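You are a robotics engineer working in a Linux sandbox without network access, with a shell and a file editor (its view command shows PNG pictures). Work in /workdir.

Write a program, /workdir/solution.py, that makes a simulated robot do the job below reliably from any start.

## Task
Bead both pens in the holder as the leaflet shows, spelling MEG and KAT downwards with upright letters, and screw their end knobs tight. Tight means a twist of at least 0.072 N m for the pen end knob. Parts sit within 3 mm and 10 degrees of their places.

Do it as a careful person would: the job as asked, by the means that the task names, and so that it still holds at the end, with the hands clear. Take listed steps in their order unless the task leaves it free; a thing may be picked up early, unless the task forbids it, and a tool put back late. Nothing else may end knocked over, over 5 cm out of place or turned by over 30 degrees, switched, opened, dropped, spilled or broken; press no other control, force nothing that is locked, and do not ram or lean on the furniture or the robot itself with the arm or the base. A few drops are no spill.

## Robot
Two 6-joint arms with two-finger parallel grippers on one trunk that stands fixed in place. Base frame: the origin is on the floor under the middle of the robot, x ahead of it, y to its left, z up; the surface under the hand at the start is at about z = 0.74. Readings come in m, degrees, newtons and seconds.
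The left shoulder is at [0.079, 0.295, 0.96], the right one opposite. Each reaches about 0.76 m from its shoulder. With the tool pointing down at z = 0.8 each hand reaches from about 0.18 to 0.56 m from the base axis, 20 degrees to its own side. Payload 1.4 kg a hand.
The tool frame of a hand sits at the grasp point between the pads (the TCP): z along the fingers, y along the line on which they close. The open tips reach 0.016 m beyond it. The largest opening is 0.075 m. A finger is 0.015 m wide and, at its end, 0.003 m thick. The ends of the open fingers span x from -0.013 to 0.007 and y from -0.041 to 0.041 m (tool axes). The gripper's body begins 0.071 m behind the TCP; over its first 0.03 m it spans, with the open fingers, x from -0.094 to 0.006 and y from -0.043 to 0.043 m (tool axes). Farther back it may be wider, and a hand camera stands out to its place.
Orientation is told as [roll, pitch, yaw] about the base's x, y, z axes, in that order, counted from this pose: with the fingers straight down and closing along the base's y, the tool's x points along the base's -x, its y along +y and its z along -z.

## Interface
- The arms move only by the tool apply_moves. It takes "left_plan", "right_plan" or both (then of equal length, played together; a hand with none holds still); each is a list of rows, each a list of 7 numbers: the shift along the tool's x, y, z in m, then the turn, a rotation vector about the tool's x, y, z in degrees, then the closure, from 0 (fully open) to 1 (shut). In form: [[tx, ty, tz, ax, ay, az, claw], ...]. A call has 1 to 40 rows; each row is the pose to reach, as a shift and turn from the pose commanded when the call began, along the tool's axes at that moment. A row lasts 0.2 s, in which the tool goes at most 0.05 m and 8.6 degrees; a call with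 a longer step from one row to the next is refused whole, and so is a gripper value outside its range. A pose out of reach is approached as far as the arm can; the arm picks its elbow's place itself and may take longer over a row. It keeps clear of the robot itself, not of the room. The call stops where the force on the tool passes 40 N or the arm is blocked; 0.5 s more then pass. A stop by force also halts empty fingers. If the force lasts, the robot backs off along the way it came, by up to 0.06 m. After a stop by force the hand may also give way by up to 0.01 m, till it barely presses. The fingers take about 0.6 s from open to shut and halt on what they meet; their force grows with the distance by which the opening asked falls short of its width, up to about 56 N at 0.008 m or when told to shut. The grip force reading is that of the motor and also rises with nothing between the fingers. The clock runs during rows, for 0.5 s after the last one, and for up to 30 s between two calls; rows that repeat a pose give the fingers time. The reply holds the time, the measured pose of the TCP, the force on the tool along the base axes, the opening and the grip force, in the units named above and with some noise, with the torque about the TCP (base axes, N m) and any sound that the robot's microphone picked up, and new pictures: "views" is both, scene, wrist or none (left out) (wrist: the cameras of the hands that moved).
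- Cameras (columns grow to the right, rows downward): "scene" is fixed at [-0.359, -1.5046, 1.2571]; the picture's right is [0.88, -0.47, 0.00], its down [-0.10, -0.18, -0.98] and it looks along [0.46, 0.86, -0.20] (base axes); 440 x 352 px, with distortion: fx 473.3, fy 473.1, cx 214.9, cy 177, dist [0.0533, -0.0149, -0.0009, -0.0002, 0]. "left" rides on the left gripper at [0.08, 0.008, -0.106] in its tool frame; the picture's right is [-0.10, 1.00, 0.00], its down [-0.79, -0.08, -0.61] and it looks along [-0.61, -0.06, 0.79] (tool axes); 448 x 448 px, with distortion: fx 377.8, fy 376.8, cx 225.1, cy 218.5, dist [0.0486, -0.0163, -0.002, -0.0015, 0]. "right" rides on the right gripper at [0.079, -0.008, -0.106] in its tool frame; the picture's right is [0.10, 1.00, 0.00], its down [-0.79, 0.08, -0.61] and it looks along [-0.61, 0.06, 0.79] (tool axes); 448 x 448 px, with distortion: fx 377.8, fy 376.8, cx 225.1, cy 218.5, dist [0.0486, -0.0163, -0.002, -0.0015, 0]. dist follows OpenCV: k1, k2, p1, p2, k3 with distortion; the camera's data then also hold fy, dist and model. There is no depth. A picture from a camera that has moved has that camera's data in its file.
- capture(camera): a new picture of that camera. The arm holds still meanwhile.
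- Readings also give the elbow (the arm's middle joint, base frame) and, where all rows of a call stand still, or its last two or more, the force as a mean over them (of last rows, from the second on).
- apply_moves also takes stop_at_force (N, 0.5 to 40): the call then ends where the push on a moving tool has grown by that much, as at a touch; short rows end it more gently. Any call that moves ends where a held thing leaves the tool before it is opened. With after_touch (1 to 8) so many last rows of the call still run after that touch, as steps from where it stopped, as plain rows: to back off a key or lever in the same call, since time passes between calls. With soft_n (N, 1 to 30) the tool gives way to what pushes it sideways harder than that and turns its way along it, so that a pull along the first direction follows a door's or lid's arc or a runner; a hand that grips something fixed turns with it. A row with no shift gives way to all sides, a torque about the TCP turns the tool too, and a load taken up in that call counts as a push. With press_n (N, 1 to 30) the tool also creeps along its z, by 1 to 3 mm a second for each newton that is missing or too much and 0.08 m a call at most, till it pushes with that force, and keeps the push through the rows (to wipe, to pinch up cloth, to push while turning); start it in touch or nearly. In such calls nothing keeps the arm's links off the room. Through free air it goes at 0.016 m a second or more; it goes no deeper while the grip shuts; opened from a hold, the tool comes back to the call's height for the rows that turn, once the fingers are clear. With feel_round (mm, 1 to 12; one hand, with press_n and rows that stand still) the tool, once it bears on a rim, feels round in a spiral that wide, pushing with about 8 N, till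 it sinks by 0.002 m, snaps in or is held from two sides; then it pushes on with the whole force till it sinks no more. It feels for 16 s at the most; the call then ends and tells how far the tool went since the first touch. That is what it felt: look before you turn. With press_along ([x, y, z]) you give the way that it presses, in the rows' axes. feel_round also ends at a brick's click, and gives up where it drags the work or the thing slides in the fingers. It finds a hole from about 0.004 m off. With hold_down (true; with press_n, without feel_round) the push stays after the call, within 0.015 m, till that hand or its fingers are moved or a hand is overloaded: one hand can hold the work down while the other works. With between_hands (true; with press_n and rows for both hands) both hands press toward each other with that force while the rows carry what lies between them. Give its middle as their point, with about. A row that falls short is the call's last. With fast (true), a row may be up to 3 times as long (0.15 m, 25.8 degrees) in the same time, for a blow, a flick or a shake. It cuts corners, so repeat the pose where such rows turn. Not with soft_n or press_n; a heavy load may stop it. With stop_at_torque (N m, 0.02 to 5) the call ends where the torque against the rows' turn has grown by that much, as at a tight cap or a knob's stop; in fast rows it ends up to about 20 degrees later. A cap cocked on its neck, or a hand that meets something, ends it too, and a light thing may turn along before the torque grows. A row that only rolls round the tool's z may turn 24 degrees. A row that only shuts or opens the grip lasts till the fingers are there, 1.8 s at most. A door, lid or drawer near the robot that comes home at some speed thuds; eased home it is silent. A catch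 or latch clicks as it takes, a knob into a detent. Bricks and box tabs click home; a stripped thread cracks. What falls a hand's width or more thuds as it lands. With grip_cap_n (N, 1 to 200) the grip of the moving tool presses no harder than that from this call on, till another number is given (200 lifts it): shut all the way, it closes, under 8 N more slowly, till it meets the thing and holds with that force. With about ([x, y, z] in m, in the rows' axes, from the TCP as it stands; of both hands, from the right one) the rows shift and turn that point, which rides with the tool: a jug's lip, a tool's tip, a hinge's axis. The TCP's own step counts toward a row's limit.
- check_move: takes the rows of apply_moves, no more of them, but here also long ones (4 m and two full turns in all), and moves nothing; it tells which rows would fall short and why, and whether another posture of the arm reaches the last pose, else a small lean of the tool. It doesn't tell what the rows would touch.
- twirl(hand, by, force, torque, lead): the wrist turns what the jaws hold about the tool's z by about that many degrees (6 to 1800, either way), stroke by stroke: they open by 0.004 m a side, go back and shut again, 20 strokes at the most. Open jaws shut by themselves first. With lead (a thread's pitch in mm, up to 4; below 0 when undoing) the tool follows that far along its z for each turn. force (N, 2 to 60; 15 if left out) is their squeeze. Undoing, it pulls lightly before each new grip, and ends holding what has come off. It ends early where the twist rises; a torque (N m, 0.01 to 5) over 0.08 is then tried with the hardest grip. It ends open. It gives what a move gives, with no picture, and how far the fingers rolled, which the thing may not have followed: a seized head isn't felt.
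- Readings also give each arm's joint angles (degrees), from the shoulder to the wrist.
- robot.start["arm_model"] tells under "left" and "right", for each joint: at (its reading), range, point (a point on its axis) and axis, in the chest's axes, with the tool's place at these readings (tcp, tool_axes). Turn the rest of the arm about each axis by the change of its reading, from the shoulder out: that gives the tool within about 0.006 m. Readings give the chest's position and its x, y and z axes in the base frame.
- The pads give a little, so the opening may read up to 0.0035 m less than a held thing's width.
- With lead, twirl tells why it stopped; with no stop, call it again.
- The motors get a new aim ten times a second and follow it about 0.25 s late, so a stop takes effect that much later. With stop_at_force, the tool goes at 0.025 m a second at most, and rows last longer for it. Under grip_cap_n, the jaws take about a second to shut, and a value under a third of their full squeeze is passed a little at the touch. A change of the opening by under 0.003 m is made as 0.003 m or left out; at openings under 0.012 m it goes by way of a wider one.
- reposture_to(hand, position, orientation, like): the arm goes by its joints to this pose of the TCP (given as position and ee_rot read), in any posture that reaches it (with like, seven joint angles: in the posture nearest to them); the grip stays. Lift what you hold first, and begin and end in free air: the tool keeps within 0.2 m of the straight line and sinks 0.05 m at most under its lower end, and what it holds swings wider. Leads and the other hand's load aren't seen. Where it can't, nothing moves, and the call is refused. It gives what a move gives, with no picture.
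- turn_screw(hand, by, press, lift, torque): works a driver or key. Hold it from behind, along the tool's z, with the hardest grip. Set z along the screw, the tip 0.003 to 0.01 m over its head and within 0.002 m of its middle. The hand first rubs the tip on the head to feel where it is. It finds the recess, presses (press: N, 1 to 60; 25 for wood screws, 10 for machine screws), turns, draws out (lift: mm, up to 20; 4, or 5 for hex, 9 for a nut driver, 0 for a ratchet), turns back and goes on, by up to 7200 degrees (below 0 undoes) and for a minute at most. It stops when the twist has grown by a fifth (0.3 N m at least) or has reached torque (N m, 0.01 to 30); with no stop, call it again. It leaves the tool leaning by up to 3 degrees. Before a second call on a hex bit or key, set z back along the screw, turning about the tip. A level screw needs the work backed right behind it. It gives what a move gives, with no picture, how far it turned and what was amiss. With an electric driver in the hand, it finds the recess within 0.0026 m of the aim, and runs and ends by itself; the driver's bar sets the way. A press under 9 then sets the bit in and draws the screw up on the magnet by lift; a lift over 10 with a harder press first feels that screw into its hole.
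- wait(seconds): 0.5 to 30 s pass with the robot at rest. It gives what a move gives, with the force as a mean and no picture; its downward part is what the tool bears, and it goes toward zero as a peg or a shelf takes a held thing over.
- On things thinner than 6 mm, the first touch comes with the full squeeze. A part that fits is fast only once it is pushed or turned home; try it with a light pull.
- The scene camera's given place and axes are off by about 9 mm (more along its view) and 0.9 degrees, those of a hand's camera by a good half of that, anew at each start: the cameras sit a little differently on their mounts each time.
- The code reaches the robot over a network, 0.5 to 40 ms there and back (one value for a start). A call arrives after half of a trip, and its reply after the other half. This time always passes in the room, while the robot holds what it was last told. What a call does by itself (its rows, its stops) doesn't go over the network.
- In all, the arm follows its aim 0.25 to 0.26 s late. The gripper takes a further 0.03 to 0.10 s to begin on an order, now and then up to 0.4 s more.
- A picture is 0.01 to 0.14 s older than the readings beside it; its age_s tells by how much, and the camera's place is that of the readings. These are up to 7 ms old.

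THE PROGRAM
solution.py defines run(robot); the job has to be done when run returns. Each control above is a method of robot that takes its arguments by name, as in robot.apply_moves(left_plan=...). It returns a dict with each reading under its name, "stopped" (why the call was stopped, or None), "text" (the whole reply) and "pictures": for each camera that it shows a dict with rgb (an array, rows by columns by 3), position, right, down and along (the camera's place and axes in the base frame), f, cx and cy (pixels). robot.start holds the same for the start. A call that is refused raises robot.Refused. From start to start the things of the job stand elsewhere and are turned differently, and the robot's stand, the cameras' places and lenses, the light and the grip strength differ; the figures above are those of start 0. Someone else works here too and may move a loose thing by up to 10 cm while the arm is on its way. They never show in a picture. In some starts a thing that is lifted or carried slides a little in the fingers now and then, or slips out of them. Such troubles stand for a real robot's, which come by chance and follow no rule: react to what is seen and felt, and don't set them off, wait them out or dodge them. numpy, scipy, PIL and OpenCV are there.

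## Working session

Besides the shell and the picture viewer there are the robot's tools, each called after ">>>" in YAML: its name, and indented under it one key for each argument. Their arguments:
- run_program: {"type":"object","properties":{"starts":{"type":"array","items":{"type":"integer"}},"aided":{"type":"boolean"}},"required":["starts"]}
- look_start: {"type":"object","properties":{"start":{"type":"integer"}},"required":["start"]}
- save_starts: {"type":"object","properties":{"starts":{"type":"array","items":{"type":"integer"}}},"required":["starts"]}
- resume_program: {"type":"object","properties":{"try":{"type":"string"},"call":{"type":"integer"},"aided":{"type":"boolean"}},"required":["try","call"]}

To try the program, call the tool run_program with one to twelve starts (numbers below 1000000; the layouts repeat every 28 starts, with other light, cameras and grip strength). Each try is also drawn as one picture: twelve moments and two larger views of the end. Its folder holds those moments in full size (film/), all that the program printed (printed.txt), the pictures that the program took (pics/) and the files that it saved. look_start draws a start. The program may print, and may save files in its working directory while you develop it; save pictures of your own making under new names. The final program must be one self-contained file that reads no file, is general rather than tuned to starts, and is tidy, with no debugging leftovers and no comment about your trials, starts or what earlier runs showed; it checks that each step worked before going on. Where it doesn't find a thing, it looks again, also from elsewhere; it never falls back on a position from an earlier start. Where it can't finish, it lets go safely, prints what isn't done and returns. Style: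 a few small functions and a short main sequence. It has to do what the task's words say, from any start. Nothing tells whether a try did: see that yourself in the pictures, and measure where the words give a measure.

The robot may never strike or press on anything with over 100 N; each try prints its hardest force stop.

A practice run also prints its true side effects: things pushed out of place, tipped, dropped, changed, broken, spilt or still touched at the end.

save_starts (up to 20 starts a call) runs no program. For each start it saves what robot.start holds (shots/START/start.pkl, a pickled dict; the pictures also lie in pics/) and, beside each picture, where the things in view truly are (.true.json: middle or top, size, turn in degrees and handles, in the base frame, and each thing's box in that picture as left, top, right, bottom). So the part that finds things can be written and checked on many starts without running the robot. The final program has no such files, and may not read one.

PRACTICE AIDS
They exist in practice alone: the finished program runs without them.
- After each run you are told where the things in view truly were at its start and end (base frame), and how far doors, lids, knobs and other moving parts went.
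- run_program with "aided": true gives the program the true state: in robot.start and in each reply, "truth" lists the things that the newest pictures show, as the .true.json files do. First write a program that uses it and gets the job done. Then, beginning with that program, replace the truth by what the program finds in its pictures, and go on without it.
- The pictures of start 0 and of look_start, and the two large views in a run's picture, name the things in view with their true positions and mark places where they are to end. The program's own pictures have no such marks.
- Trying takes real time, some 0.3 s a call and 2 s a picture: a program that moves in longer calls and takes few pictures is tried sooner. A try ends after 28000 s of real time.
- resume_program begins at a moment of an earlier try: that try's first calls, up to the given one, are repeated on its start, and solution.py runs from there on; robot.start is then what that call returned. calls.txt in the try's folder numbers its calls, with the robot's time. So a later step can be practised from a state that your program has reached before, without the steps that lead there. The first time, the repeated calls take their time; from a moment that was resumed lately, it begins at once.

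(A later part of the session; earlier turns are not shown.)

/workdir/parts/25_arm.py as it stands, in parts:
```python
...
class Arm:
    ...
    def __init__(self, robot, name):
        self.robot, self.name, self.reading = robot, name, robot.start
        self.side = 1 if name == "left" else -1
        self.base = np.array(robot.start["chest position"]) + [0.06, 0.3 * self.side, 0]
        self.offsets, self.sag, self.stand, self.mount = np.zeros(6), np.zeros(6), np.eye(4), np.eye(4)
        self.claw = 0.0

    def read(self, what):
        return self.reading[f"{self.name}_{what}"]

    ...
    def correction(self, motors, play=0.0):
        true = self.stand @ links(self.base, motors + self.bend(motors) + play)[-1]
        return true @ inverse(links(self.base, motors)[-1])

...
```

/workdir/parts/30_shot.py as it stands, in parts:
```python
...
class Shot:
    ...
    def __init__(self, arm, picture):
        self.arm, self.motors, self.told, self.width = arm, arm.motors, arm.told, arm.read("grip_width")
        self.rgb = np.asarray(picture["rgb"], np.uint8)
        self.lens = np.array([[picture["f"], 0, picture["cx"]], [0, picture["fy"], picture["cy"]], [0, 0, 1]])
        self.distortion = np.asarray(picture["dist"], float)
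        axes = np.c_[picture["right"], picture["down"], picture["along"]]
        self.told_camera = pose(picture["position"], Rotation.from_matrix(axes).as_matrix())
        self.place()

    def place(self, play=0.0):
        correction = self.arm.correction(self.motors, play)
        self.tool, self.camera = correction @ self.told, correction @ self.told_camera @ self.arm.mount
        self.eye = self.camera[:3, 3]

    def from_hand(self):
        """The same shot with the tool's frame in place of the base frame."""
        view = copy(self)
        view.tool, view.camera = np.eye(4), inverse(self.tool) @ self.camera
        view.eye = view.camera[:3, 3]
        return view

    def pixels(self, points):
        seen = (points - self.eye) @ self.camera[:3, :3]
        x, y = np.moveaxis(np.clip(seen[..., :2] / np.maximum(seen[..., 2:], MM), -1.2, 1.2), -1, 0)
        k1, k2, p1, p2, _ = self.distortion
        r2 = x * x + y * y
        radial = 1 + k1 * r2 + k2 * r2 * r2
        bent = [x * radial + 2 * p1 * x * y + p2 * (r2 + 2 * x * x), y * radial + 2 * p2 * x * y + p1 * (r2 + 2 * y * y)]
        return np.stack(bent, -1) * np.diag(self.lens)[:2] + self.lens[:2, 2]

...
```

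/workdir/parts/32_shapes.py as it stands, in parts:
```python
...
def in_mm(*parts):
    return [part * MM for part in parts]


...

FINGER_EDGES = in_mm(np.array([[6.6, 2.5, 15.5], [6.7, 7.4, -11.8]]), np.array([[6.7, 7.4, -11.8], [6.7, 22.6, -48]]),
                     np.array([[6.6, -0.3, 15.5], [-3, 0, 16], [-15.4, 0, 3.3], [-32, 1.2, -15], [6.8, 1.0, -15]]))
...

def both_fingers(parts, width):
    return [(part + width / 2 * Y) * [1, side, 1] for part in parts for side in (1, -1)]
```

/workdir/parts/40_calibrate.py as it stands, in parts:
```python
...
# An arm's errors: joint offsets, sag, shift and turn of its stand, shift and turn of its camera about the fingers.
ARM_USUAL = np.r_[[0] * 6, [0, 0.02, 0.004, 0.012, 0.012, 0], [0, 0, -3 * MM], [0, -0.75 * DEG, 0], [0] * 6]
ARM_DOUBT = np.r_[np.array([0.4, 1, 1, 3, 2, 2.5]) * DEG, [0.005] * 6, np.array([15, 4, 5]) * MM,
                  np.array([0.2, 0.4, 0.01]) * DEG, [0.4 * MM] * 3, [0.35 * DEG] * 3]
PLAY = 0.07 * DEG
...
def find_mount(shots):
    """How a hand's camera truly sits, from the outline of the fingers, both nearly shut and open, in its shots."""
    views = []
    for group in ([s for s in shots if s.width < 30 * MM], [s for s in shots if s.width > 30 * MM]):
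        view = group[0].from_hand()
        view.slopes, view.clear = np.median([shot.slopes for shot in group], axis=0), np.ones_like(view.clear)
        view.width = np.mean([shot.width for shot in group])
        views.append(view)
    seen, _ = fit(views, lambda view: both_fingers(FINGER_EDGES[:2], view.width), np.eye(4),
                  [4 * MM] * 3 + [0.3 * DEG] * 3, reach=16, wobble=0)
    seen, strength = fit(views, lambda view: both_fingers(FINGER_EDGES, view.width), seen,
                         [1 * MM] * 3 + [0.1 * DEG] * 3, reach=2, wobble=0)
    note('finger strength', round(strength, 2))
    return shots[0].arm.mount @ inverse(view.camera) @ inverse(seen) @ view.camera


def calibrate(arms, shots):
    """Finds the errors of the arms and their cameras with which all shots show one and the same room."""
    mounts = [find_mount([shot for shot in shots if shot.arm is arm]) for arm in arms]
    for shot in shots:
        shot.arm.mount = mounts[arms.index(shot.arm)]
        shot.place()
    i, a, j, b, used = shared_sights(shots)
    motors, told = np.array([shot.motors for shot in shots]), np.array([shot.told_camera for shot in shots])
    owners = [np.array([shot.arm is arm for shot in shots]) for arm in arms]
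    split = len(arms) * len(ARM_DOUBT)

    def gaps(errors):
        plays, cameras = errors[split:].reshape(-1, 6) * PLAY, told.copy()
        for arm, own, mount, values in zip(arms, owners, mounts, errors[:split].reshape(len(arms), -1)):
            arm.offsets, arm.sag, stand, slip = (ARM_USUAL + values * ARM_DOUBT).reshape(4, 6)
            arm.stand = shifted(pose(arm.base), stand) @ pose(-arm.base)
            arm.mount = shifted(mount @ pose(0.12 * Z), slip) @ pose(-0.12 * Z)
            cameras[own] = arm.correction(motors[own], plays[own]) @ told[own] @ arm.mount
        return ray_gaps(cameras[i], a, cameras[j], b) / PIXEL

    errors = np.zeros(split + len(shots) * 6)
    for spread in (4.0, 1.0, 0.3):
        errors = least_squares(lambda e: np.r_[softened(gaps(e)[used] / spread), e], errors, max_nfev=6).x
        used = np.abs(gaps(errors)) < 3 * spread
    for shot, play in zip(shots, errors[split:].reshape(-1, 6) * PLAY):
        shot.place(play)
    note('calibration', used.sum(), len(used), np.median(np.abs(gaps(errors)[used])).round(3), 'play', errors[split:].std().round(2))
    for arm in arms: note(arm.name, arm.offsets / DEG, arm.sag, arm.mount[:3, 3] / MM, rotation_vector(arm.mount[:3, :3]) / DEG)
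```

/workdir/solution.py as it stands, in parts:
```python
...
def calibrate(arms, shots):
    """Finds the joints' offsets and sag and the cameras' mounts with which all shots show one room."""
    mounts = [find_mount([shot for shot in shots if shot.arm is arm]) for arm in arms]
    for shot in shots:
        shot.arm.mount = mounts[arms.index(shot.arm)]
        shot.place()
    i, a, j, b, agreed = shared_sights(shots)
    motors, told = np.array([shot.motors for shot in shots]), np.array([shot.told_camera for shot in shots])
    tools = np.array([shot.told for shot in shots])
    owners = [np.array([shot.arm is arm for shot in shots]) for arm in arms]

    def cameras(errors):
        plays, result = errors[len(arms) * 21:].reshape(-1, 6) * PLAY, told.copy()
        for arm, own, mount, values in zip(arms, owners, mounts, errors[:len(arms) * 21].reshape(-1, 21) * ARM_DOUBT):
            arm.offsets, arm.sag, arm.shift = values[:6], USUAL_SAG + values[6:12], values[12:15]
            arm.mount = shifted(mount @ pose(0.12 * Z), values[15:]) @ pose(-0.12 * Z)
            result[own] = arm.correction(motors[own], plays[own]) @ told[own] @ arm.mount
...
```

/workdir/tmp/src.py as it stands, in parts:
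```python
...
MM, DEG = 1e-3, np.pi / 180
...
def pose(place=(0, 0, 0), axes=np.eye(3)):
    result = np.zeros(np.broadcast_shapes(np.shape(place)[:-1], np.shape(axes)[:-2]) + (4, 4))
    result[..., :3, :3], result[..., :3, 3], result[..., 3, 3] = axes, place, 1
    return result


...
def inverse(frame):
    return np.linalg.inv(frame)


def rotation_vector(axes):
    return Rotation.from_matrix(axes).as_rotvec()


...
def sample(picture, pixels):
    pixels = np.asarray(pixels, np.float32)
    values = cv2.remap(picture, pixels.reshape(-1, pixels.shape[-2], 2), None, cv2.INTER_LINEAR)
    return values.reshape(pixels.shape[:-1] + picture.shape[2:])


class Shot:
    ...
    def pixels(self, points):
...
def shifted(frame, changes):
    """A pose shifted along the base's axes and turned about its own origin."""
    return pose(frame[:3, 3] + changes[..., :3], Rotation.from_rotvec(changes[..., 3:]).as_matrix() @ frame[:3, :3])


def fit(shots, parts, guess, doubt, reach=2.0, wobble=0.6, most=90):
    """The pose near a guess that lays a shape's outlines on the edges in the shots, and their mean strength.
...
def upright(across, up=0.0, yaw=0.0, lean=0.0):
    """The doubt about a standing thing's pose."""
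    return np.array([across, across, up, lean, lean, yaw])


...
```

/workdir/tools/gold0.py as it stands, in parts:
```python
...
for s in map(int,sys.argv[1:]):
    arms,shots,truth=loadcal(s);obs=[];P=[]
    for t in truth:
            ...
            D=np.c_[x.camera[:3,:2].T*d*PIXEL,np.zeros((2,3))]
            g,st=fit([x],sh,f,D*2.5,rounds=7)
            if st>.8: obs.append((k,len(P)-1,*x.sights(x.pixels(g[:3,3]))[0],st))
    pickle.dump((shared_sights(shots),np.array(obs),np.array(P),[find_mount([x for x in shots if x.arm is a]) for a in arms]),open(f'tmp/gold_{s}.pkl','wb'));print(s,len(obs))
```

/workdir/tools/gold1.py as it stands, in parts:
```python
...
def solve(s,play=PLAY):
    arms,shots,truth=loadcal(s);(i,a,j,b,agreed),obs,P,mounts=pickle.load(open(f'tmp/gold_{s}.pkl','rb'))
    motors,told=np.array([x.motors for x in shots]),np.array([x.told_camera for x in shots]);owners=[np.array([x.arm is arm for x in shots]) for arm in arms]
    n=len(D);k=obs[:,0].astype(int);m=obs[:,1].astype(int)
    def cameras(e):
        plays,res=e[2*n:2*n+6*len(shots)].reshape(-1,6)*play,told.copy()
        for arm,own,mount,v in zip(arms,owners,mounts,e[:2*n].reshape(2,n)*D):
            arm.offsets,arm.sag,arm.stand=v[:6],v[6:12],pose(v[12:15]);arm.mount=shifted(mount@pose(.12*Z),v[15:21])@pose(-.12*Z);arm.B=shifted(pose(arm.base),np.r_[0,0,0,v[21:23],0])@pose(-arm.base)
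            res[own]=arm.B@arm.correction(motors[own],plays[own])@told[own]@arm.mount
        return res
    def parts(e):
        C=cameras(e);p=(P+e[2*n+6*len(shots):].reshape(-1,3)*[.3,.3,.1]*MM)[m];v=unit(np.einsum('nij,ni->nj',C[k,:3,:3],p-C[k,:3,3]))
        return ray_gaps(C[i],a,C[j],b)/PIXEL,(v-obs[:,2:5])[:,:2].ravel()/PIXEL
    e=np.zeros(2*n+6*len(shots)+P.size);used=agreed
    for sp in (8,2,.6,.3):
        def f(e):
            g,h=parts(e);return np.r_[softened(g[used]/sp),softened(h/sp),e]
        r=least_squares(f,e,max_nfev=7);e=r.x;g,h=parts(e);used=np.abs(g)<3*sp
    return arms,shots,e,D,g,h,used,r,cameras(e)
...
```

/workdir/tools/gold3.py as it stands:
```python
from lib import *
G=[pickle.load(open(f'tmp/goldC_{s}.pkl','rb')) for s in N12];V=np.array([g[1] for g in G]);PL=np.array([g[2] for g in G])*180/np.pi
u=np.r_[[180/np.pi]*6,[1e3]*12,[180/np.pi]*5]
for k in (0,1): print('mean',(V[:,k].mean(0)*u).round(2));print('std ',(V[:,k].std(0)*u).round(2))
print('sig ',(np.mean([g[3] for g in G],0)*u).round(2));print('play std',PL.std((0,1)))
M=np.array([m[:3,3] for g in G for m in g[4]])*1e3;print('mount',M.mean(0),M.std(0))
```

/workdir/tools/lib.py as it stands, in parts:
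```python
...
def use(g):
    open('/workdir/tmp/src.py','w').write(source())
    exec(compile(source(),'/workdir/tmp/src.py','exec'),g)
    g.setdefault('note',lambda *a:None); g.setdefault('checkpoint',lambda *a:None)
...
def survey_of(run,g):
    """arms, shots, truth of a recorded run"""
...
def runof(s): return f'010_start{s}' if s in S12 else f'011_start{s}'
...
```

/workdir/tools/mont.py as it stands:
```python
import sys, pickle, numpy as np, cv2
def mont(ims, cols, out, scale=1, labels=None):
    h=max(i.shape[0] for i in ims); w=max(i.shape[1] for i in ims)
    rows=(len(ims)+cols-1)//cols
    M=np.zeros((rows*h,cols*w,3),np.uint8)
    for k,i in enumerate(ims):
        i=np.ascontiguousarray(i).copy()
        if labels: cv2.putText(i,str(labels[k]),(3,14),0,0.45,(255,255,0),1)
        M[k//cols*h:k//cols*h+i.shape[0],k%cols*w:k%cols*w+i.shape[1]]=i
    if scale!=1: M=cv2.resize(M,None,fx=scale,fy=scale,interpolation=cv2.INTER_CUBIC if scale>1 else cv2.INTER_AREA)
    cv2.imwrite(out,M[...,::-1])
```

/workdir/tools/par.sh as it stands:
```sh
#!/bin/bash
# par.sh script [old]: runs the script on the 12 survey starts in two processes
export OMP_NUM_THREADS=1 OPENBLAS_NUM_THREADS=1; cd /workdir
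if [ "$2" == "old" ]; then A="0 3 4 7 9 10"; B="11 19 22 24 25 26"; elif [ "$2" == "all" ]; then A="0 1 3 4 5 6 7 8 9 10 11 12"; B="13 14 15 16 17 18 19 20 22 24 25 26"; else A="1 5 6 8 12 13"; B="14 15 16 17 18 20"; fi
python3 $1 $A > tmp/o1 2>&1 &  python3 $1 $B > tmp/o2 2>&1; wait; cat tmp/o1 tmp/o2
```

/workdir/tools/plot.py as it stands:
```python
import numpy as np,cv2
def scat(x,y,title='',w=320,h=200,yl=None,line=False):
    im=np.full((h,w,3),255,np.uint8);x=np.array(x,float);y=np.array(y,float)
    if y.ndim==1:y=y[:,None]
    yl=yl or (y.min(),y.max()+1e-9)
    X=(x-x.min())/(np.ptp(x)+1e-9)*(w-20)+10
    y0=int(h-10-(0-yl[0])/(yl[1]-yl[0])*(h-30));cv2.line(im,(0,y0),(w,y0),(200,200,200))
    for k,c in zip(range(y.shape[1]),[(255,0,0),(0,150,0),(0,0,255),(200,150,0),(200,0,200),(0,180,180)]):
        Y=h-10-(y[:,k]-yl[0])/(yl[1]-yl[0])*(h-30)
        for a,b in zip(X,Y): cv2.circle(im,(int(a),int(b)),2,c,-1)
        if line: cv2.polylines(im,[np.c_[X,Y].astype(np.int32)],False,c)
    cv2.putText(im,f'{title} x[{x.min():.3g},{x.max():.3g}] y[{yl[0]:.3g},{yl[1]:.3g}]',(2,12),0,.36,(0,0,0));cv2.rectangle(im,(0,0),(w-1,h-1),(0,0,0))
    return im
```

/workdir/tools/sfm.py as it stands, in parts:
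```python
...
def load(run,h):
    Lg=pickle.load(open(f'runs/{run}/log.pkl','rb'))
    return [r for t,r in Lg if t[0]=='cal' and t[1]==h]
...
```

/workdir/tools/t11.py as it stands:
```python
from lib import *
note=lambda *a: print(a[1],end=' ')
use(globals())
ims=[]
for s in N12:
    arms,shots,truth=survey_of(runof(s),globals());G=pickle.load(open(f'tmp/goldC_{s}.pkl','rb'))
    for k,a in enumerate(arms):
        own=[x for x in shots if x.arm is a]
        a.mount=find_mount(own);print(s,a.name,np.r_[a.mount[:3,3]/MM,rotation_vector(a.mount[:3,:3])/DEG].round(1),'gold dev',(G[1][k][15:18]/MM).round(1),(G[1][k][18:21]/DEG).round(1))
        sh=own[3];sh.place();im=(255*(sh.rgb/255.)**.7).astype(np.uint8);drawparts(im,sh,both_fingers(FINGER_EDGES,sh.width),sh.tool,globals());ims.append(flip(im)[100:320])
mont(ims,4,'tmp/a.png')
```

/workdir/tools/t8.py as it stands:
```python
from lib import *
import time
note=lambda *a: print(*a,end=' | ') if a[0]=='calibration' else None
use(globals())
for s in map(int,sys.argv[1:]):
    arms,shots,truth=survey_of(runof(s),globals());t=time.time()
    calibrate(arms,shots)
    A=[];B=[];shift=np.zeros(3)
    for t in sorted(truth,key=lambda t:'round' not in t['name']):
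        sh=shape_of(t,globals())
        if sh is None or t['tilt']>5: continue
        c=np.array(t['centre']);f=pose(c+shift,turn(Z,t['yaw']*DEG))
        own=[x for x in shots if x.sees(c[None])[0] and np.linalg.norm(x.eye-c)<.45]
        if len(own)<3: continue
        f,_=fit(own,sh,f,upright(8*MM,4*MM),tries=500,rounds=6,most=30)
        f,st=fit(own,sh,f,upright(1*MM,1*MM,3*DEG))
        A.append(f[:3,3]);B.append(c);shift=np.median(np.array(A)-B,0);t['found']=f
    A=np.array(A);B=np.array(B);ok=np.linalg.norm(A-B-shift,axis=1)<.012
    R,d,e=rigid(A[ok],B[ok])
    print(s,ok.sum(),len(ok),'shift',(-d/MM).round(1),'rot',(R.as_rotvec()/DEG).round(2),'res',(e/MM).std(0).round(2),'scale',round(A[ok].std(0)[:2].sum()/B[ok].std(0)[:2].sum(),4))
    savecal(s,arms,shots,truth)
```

```bash
cd /workdir && python3 - <<'E'
s=open('parts/25_arm.py').read()
s=s.replace('''        self.offsets, self.sag, self.stand, self.mount = np.zeros(6), np.zeros(6), np.eye(4), np.eye(4)
''','''        self.offsets, self.sag, self.stand = np.zeros(6), np.zeros(6), np.eye(4)
        camera = robot.start["pictures"][name]
        axes = Rotation.from_matrix(np.c_[camera["right"], camera["down"], camera["along"]]).as_matrix()
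        self.mount = inverse(self.told) @ pose(camera["position"], axes)
''')
open('parts/25_arm.py','w').write(s)
s=open('parts/30_shot.py').read()
a=s.index('        axes = np.c_[picture');b=s.index('    def pixels')
s=s[:a]+'''        self.place()

    def place(self, play=0.0):
        self.tool = self.arm.correction(self.motors, play) @ self.told
        self.mount = self.arm.mount

    @property
    def camera(self):
        return self.tool @ self.mount

    @property
    def eye(self):
        return self.camera[:3, 3]

    def from_hand(self):
        """The same shot with the tool's frame in place of the base frame."""
        view = copy(self)
        view.tool = np.eye(4)
        return view

'''+s[b:]
s=s.replace("        self.mount = self.arm.mount\n","").replace("self.tool @ self.mount","self.tool @ self.arm.mount")
open('parts/30_shot.py','w').write(s)
s=open('parts/40_calibrate.py').read()
s=s.replace("return shots[0].arm.mount @ inverse(view.camera) @ inverse(seen) @ view.camera","return inverse(seen) @ view.camera")
s=s.replace('''    mounts = [find_mount([shot for shot in shots if shot.arm is arm]) for arm in arms]
    for shot in shots:
        shot.arm.mount = mounts[arms.index(shot.arm)]
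        shot.place()
''','''    for arm in arms:
        arm.mount = find_mount([shot for shot in shots if shot.arm is arm])
    mounts = [arm.mount for arm in arms]
''')
s=s.replace("np.array([shot.told_camera for shot in shots])","np.array([shot.told for shot in shots])")
s=s.replace("shifted(mount @ pose(0.12 * Z), slip) @ pose(-0.12 * Z)","shifted(np.eye(4), slip) @ mount")
s=s.replace("arm.mount[:3, 3] / MM, rotation_vector(arm.mount[:3, :3]) / DEG","arm.mount[:3, 3] / MM")
open('parts/40_calibrate.py','w').write(s)
s=open('tools/gold1.py').read()
s=s.replace("x.told_camera","x.told").replace("shifted(mount@pose(.12*Z),v[15:21])@pose(-.12*Z)","shifted(np.eye(4),v[15:21])@mount")
open('tools/gold1.py','w').write(s)
s=open('tools/t8.py').read()
s=s.replace("f,_=fit(own,sh,f,upright(8*MM,4*MM),tries=500,rounds=6,most=30)","f,_=max((fit(own,sh,pose(d)@f,upright(8*MM,8*MM),reach=6,most=30) for d in ([0*Z] if A else np.array(list(product((-.006,.006),(-.006,.006),(0,.008)))))),key=lambda x:x[1])")
open('tools/t8.py','w').write(s)
s=open('tools/gold0.py').read()
s=s.replace("D*2.5,rounds=7","D*2.5,wobble=0").replace("[find_mount([x for x in shots if x.arm is a]) for a in arms]","[find_mount([x for x in sh0 if x.arm is a]) for a in ar0]").replace("obs=[];P=[]","obs=[];P=[];ar0,sh0,_=survey_of(runof(s),globals())")
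open('tools/gold0.py','w').write(s)
s=open('tools/t11.py').read()
s=s.replace("a.mount=find_mount(own);print(s,a.name,np.r_[a.mount[:3,3]/MM,rotation_vector(a.mount[:3,:3])/DEG].round(1),'gold dev',(G[1][k][15:18]/MM).round(1),(G[1][k][18:21]/DEG).round(1))","m0=a.mount;a.mount=find_mount(own);d=inverse(m0)@a.mount;print(s,a.name,np.r_[d[:3,3]/MM,rotation_vector(d[:3,:3])/DEG].round(1),end=' | ')")
open('tools/t11.py','w').write(s)
E
python3 tools/t11.py; tools/par.sh tools/t8.py;  tools/par.sh tools/gold0.py | tr '\n' ' '
```

```text
1.31 1 left [ 1.8  1.7 -2.2 -0.   0.3 -0.6] | 1.38 1 right [ 2.5  0.  -2.5 -0.4 -0.5 -0.3] | 1.66 5 left [  0.3  -3.7 -16.2  -0.    0.5  -0.1] | 1.62 5 right [-1.4 -5.8 -7.1 -0.7  0.1  0.4] | 1.54 6 left [ 2.9  3.8 -3.6 -0.7  0.6  0.2] | 1.73 6 right [-0.6  2.   0.3 -0.6  0.1  0.2] | 1.26 8 left [ 5.5  0.2  2.4  0.  -0.2  0.4] | 1.43 8 right [ 2.2 -0.3 -3.8 -0.6 -0.1 -0.1] | 1.28 12 left [  1.7  -4.4 -18.4  -0.4   0.4  -0.5] | 1.55 12 right [ 1.3 -2.4 -8.8 -0.5 -0.3  0.1] | 1.48 13 left [-2.1 -1.5 -0.5 -0.5  0.   0.3] | 1.55 13 right [-2.  -5.8 -2.2 -0.5 -0.4 -0.1] | 1.6 14 left [ 2.1  4.   3.5 -0.5 -0.   0. ] | 1.64 14 right [ 3.  -1.3 -8.8 -0.3  0.   0.2] | 1.48 15 left [ 1.3  1.4  5.   0.1 -0.1  0. ] | 1.17 15 right [  0.4   1.9 -11.5  -0.   -0.9   0.2] | 1.49 16 left [ 9.3 -3.6 -1.6 -0.5 -0.6 -0. ] | 1.55 16 right [ 0.5 -1.1 -5.7 -0.4  0.6  0.2] | 1.32 17 left [ 1.9 -1.4 -8.8  0.1 -0.2 -0.1] | 1.41 17 right [ 0.6 -0.3 -0.7 -0.4  0.2 -0.1] | 1.55 18 left [ 2.5  1.1 -1.8 -0.3  0.5 -0.3] | 1.71 18 right [ 0.5 -2.4  4.4 -0.8  0.1  0.2] | 1.51 20 left [ 3.2  2.7 -6.4 -0.4 -0.1  0.7] | 1.65 20 right [-2.3  0.8  2.3 -0.6  0.   0.1] | calibration 2189 3458 0.126 play 0.63 | 1 13 13 shift [-4.4  4.  -2.2] rot [ 0.12 -0.12 -0.1 ] res [0.48 0.35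 0.41] scale 1.0013
calibration 2345 3573 0.12 play 0.63 | 5 13 14 shift [ 0.7 -1.7 -6.7] rot [ 0.46 -0.64  0.39] res [2.38 0.82 2.59] scale 1.0034
calibration 1636 2645 0.131 play 0.74 | 6 12 13 shift [-7.  -3.1 -2.6] rot [0.01 0.07 0.42] res [2.95 0.85 1.82] scale 1.0087
calibration 1639 2768 0.137 play 0.66 | 8 14 14 shift [-7.1  4.7 -1.8] rot [-0.33 -0.25 -0.29] res [0.57 0.33 0.65] scale 1.0
calibration 2448 3828 0.133 play 0.65 | 12 14 14 shift [-1.9  5.7 -6. ] rot [-0.23 -0.36 -0.35] res [1.83 0.47 2.14] scale 1.0022
calibration 2517 4006 0.13 play 0.61 | 13 14 14 shift [-6.4  7.1 -1.3] rot [-0.25  0.09 -0.63] res [2.34 0.73 2.19] scale 1.0043
calibration 1932 3218 0.115 play 0.61 | 14 14 14 shift [-7.4  0.8 -7. ] rot [-0.06 -0.06  0.06] res [3.73 0.59 1.53] scale 1.0057
calibration 1536 2524 0.139 play 0.74 | 15 14 14 shift [-7.1  0.2 -4. ] rot [-0.06  0.17  0.07] res [0.54 0.51 0.74] scale 1.0036
calibration 2808 4238 0.133 play 0.9 | 16 14 14 shift [ 2.7 -1.5 -5.5] rot [ 0.02 -0.18  0.22] res [0.41 0.34 0.4 ] scale 1.0012
calibration 2418 3751 0.139 play 0.71 | 17 14 14 shift [ 0.9 -3.1 -6.2] rot [ 0.19 -0.18  0.72] res [1.27 0.52 2.81] scale 1.0037
calibration 2573 4072 0.131 play 0.62 | 18 14 14 shift [ 7.9  0.2 -8.4] rot [-0.24 -0.42 -0.02] res [0.5  0.21 2.07] scale 1.0012
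calibration 1383 2300 0.119 play 0.69 | 20 14 14 shift [ 0.2  1.1 -6.6] rot [-0.49  0.76 -0.44] res [0.63 0.4  0.69] scale 1.0004
1 74 5 65 6 56 8 72 12 72 13 77 14 78 15 86 16 82 17 74 18 84 20 68 
```

```bash
cd /workdir && TILT=1 tools/par.sh tools/gold1.py; python3 tools/gold3.py
```

```text
1 med 0.13 0.1 play 0.61 | 5 med 0.11 0.09 play 0.56 | 6 med 0.13 0.13 play 0.71 | 8 med 0.13 0.09 play 0.59 | 12 med 0.13 0.08 play 0.63 | 13 med 0.13 0.08 play 0.61 | 14 med 0.12 0.1 play 0.57 | 15 med 0.14 0.09 play 0.67 | 16 med 0.13 0.12 play 0.81 | 17 med 0.13 0.09 play 0.66 | 18 med 0.13 0.1 play 0.61 | 20 med 0.12 0.1 play 0.76 | mean [-0.04  0.15 -0.15  1.11  0.32 -0.04  0.   19.72  2.95 12.36 11.79  0.43  3.92 -0.05 -2.87 -0.38 -0.26 -1.48  0.03  0.24  0.01  0.09 -0.69]
std  [ 0.55  0.52  0.66  1.93  1.71  2.43  0.    6.94  6.73 12.69  5.32  2.21  6.09  2.25  9.76  0.56  0.29  1.17  0.09  0.1   0.07  0.19  0.46]
mean [-0.02  0.35  0.41 -0.02  0.3  -0.59  0.   18.94 -1.64 16.94 19.89  0.01  1.59 -2.04 -1.74 -0.21  0.64 -1.75 -0.03  0.31 -0.   -0.06 -0.98]
std  [ 0.44  0.27  0.49  1.95  1.4   2.29  0.    4.45  4.23 10.54  9.09  1.29  8.01  2.46  3.2   0.39  0.24  1.26  0.09  0.17  0.06  0.12  0.31]
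sig  [ 0.07  0.22  0.35  0.33  0.08  0.49 20.    5.45 12.49 12.87 17.42 19.87  0.73  0.79  2.22  0.4   0.47  0.74  0.06  0.07  0.49  0.12  0.14]
play std [0.0714 0.0384 0.0285 0.0334 0.0471 0.0424]
mount [  81.289     1.5244 -110.8436] [4.3076 8.855  4.291 ]
```

```bash
cd /workdir && python3 - <<'E'
s=open('parts/32_shapes.py').read()
a=s.index('FINGER_EDGES =');b=s.index('def both_fingers')
s=s[:a]+'''FINGER_EDGES = in_mm(np.array([[6.4, 2.5, 13.9], [6.35, 7.4, -13.4]]), np.array([[6.35, 7.4, -13.4], [6.2, 22.6, -49.6]]),
                     np.array([[6.4, -0.3, 13.9], [-3.2, 0, 14.4], [-15.7, 0, 1.8], [-32.4, 1.2, -16.4], [6.4, 1, -16.6]]))
FINGER = in_mm(np.array([[6.4, 2.5, 13.9], [6.4, -0.3, 13.9], [-3.2, 0, 14.4], [-3.2, 2.5, 14.4], [6.4, 7.4, -13.4],
                         [6.4, 0.8, -13.4], [-29.5, 1, -13.4], [-29.5, 6, -13.4]]),
               np.array([[6.4, 7.4, -13.4], [6.4, 0.8, -13.4], [-29.5, 1, -13.4], [-29.5, 6, -13.4], [6.2, 25, -55],
                         [6.2, 25, -75], [6.2, 3.5, -75], [-72, 3.5, -60], [-72, 20, -60]]))
PALM = in_mm(np.array(list(product((-60, 8), (-48, 48), (-100, -67)))))


'''+s[b:]
open('parts/32_shapes.py','w').write(s)
s=open('parts/40_calibrate.py').read()
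s=s.replace("[0.4 * MM] * 3, [0.35 * DEG] * 3]","np.array([0.4, 0.4, 0.8]) * MM, [0.2 * DEG] * 3]")
s=s.replace("[0, 0.02, 0.004, 0.012, 0.012, 0], [0, 0, -3 * MM], [0, -0.75 * DEG, 0]","[0, 0.019, 0.002, 0.014, 0.015, 0], [0, 0, -3 * MM], [0, -0.8 * DEG, 0]")
open('parts/40_calibrate.py','w').write(s)
E
cat >> tools/lib.py <<'E'
def goldshots(s,g):
    """survey shots with cameras anchored on the truth"""
    arms,shots,truth=survey_of(runof(s),g);G=pickle.load(open(f'/workdir/tmp/goldC_{s}.pkl','rb'))
    for a,m in zip(arms,G[4]): a.mount=m
    for x,c in zip(shots,G[0]): x.tool=c@np.linalg.inv(x.arm.mount)
    return arms,shots,truth
E
cat > tools/t15.py <<'E'
from lib import *
use(globals())
ims=[]
for s in [5,16]:
    arms,shots,truth=goldshots(s,globals())
    xs,ys=np.arange(.85,.15,-.002),np.arange(.55,-.55,-.002)
    for h in (.749,.785):
        G=np.stack(np.broadcast_arrays(xs[:,None],ys[None],h),-1);C=[];O=[]
        for x in shots:
            p=x.pixels(G);ok=(sample(x.clear,p)>0)&(np.linalg.norm(G-x.eye,axis=-1)<.6)
            bg=cv2.cvtColor(cv2.medianBlur(x.rgb,45).astype(np.float32)/255,cv2.COLOR_RGB2Lab)
            o=np.linalg.norm(x.lab-bg,axis=-1)
            C.append(np.where(ok[...,None],sample(x.rgb,p),np.nan).astype(np.float32));O.append(np.where(ok,sample(o,p),np.nan))
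        import warnings;warnings.simplefilter('ignore')
        ims.append(np.nan_to_num(np.nanmedian(C,0)).astype(np.uint8))
        if h<.76: ims.append(cv2.applyColorMap(np.clip(np.nan_to_num(np.nanmedian(O,0))*6,0,255).astype(np.uint8),cv2.COLORMAP_INFERNO)[...,::-1]);ims.append(cv2.applyColorMap(np.clip((~np.isnan(O)).sum(0)*25,0,255).astype(np.uint8),cv2.COLORMAP_JET)[...,::-1])
mont([ims[k] for k in (0,1,3,4,5,6)],3,'tmp/a.png',scale=1.15)
E
python3 tools/t15.py
```

```text
(no output)
```

View /workdir/tmp/a.png

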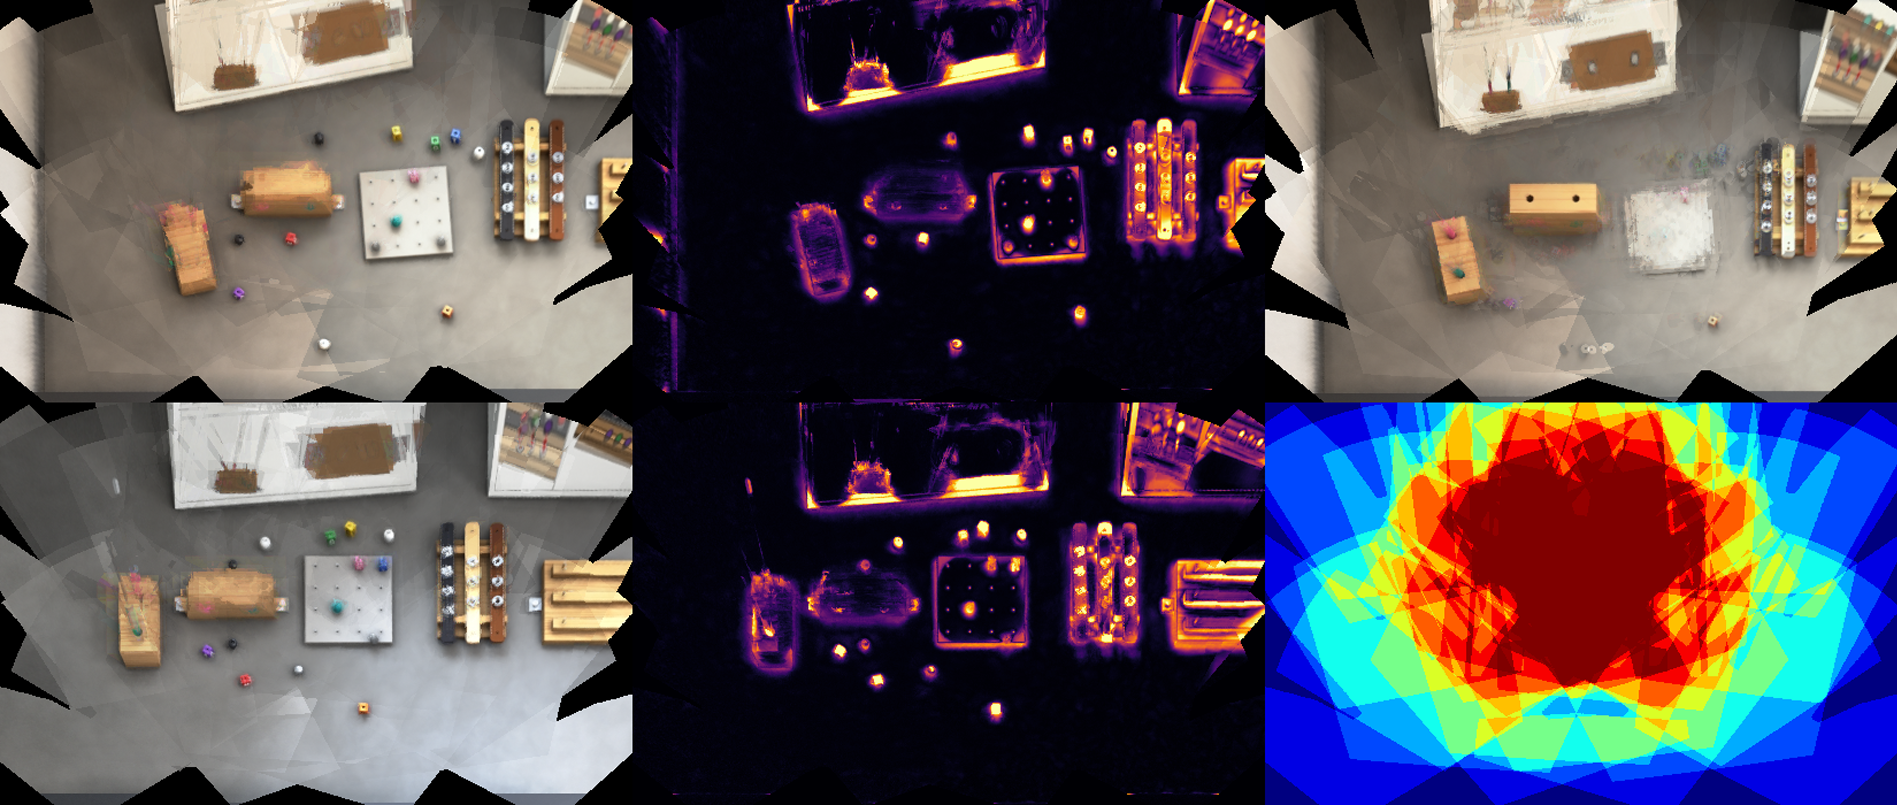

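```bash
cd /workdir; ls; ls parts tools; wc -l parts/*.py; cat parts/00_head.py parts/10_geom.py parts/20_kin.py parts/25_arm.py
```

```text
__pycache__
parts
pics
runs
shots
solution.py
start0
tmp
tools
parts:
00_head.py
10_geom.py
20_kin.py
25_arm.py
30_shot.py
32_shapes.py
35_fit.py
40_calibrate.py
90_main.py

tools:
ba.py
ba2.py
base.py
build.sh
dev.py
e_grip.py
e_survey.py
fingerfit.py
gold0.py
gold1.py
gold2.py
gold3.py
kin.py
lib.py
mont.py
par.sh
plot.py
sfm.py
t1.py
t10.py
t11.py
t12.py
t13.py
t14.py
t15.py
t2.py
t3.py
t4.py
t5.py
t6.py
t7.py
t8.py
t9.py
   23 parts/00_head.py
   41 parts/10_geom.py
   33 parts/20_kin.py
   88 parts/25_arm.py
   82 parts/30_shot.py
   38 parts/32_shapes.py
   61 parts/35_fit.py
  102 parts/40_calibrate.py
    2 parts/90_main.py
  470 total
"""Beads the two name pens as the leaflet shows and screws their end knobs tight.

Lengths are in metres and angles in radians. A pose is a 4 x 4 matrix in the base frame.
"""
from copy import copy
from dataclasses import dataclass, field
from functools import cached_property
from itertools import combinations, product

import cv2
import numpy as np
from scipy.optimize import least_squares
from scipy.spatial.transform import Rotation

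MM, DEG = 1e-3, np.pi / 180
X, Y, Z = np.eye(3)
TABLE = 0.74


class Trouble(Exception):
    """A step that could not be done."""


# ---------------------------------------------------------------- geometry

def turn(axis, angle):
    return Rotation.from_rotvec(np.multiply.outer(angle, axis)).as_matrix()


def pose(place=(0, 0, 0), axes=np.eye(3)):
    result = np.zeros(np.broadcast_shapes(np.shape(place)[:-1], np.shape(axes)[:-2]) + (4, 4))
    result[..., :3, :3], result[..., :3, 3], result[..., 3, 3] = axes, place, 1
    return result


def carry(frame, points):
    """Points given in a frame (or in each of many frames), in the frame's parent."""
    return points @ np.swapaxes(frame[..., :3, :3], -1, -2) + frame[..., None, :3, 3]


def inverse(frame):
    return np.linalg.inv(frame)


def rotation_vector(axes):
    return Rotation.from_matrix(axes).as_rotvec()


def unit(vectors):
    return vectors / np.linalg.norm(vectors, axis=-1, keepdims=True)


def wrap(angle, period=2 * np.pi):
    return (angle + period / 2) % period - period / 2


DOWN = np.diag([-1.0, 1.0, -1.0])


def aim(heading, tilt, roll=0.0):
    """Tool axes with the fingers tilted from straight down towards a heading."""
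    return turn(Z, heading) @ turn(Y, -np.asarray(tilt)) @ turn(Z, roll) @ DOWN


# ---------------------------------------------------------------- the arms

SHOULDER, UPPER_ARM, FOREARM, WRIST = 0.02 * X, 0.264 * Z, 0.245 * X + 0.06 * Z, -0.074 * Z
HAND = np.array([-0.044, 0, -0.1663])
JOINT_AXES = (Z, Y, Y, Y, X, Z)
JOINT_RANGE = np.array([[-140, -86, -75, -176.5, -85, -115], [140, 116, 83, -3.5, 85, 115]]) * DEG


def links(base, joints):
    """The frames of the six joints and of the tool, for one posture or many."""
    offsets = (base, SHOULDER, UPPER_ARM, FOREARM, WRIST, 0 * Z)
    frames = [np.eye(4)]
    for offset, axis, angle in zip(offsets, JOINT_AXES, np.moveaxis(joints, -1, 0)):
        frames.append(frames[-1] @ pose(offset, turn(axis, angle)))
    return frames[1:] + [frames[-1] @ pose(HAND, DOWN)]


def posture(base, tool):
    """The joint angles, elbow up, for one tool pose or many; NaN where it is too far."""
    axes = tool[..., :3, :3] @ DOWN
    wrist = tool[..., :3, 3] - axes @ HAND - base
    swing = np.arctan2(wrist[..., 1], wrist[..., 0])
    pitch, side, roll = Rotation.from_matrix(turn(Z, -swing) @ axes).as_euler("YXZ").T
    out = np.hypot(wrist[..., 0], wrist[..., 1]) - SHOULDER[0] - WRIST[2] * np.sin(pitch)
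    up = wrist[..., 2] - WRIST[2] * np.cos(pitch)
    upper, fore = UPPER_ARM[2], np.linalg.norm(FOREARM)
    cosine = (out ** 2 + up ** 2 - upper ** 2 - fore ** 2) / (2 * upper * fore)
    bend = np.arccos(np.where(cosine <= 1, cosine, np.nan))
    shoulder = np.arctan2(out, up) - np.arctan2(fore * np.sin(bend), upper + fore * np.cos(bend))
    elbow = bend - np.arctan2(FOREARM[0], FOREARM[2])
    return np.stack([swing, shoulder, elbow, pitch - shoulder - elbow, side, roll], -1)


OPENING = 75 * MM
ROW_SHIFT, ROW_TURN = 40 * MM, 7.5 * DEG


class Arm:
    """One arm: its last readings, its calibration and its moves, all in true poses."""

    def __init__(self, robot, name):
        self.robot, self.name, self.reading = robot, name, robot.start
        self.side = 1 if name == "left" else -1
        self.base = np.array(robot.start["chest position"]) + [0.06, 0.3 * self.side, 0]
        self.offsets, self.sag, self.stand = np.zeros(6), np.zeros(6), np.eye(4)
        camera = robot.start["pictures"][name]
        axes = Rotation.from_matrix(np.c_[camera["right"], camera["down"], camera["along"]]).as_matrix()
        self.mount = inverse(self.told) @ pose(camera["position"], axes)
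        self.claw = 0.0

    def read(self, what):
        return self.reading[f"{self.name}_{what}"]

    @property
    def motors(self):
        angles = np.delete(self.read("joint angles"), 2) - [0, 0, 90, 90, 90, 0]
        return angles * [-self.side, 1, 1, 1, self.side, self.side] * DEG

    @property
    def told(self):
        """The tool's pose as the motors tell it."""
        axes = Rotation.from_euler("xyz", self.read("ee_rot"), degrees=True).as_matrix()
        return pose(self.read("position"), axes @ DOWN)

    @property
    def tool(self):
        return self.correction(self.motors) @ self.told

    def bend(self, joints):
        """How far the joints truly lie from their readings: offsets, and sag under the hand's weight."""
        frames = links(self.base, joints)
        levers = [np.cross(frame[..., :3, :3] @ axis, frames[-1][..., :3, 3] - frame[..., :3, 3])[..., 2]
                  for frame, axis in zip(frames, JOINT_AXES)]
        return self.offsets - self.sag * np.stack(levers, -1)

    def correction(self, motors, play=0.0):
        true = self.stand @ links(self.base, motors + self.bend(motors) + play)[-1]
        return true @ inverse(links(self.base, motors)[-1])

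    def motors_for(self, tools):
        joints = np.nan_to_num(posture(self.base, inverse(self.stand) @ tools), nan=np.pi)
        return joints - self.bend(joints)

    def reaches(self, tools):
        motors = self.motors_for(tools)
        return ((motors > JOINT_RANGE[0]) & (motors < JOINT_RANGE[1])).all(-1)

    def play(self, steps, claws=None, **options):
        """Plays rows, given as poses seen from the tool; returns why they were stopped, or None."""
        claws = [self.claw] * len(steps) if claws is None else claws
        rows = np.c_[steps[:, :3, 3], rotation_vector(steps[:, :3, :3]) / DEG, claws]
        self.reading = self.robot.apply_moves(**{f"{self.name}_plan": rows.tolist()}, **options)
        self.claw = float(claws[-1])
        return self.reading["stopped"]

    def follow(self, motors, **options):
        """Goes through postures that lie close together, in as few rows as the limits allow."""
        tools = links(self.base, motors)[-1]
        tools = np.concatenate([self.told[None], tools])
        steps = inverse(tools[:-1]) @ tools[1:]
        effort = np.maximum(np.linalg.norm(steps[:, :3, 3], axis=1) / ROW_SHIFT,
                            np.linalg.norm(rotation_vector(steps[:, :3, :3]), axis=1) / ROW_TURN)
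        total = np.r_[0, np.cumsum(effort)]
        picks = np.searchsorted(total, np.linspace(0, total[-1], int(total[-1] / 0.9) + 2)[1:] - 1e-9)
        for part in np.array_split(picks, len(picks) // 40 + 1):
            stopped = self.play(inverse(self.told) @ tools[part], **options)
            if stopped:
                return stopped

    def glide(self, tool, **options):
        """Goes to a pose by the joints."""
        return self.follow(np.linspace(self.motors, self.motors_for(tool), 200), **options)

    def open_to(self, width, rows=1, **options):
        return self.play(np.tile(np.eye(4), (rows, 1, 1)), [1 - width / OPENING] * rows, **options)

    def look(self):
        self.play(np.eye(4)[None], views="wrist")
        return Shot(self, self.reading["pictures"][self.name])
```

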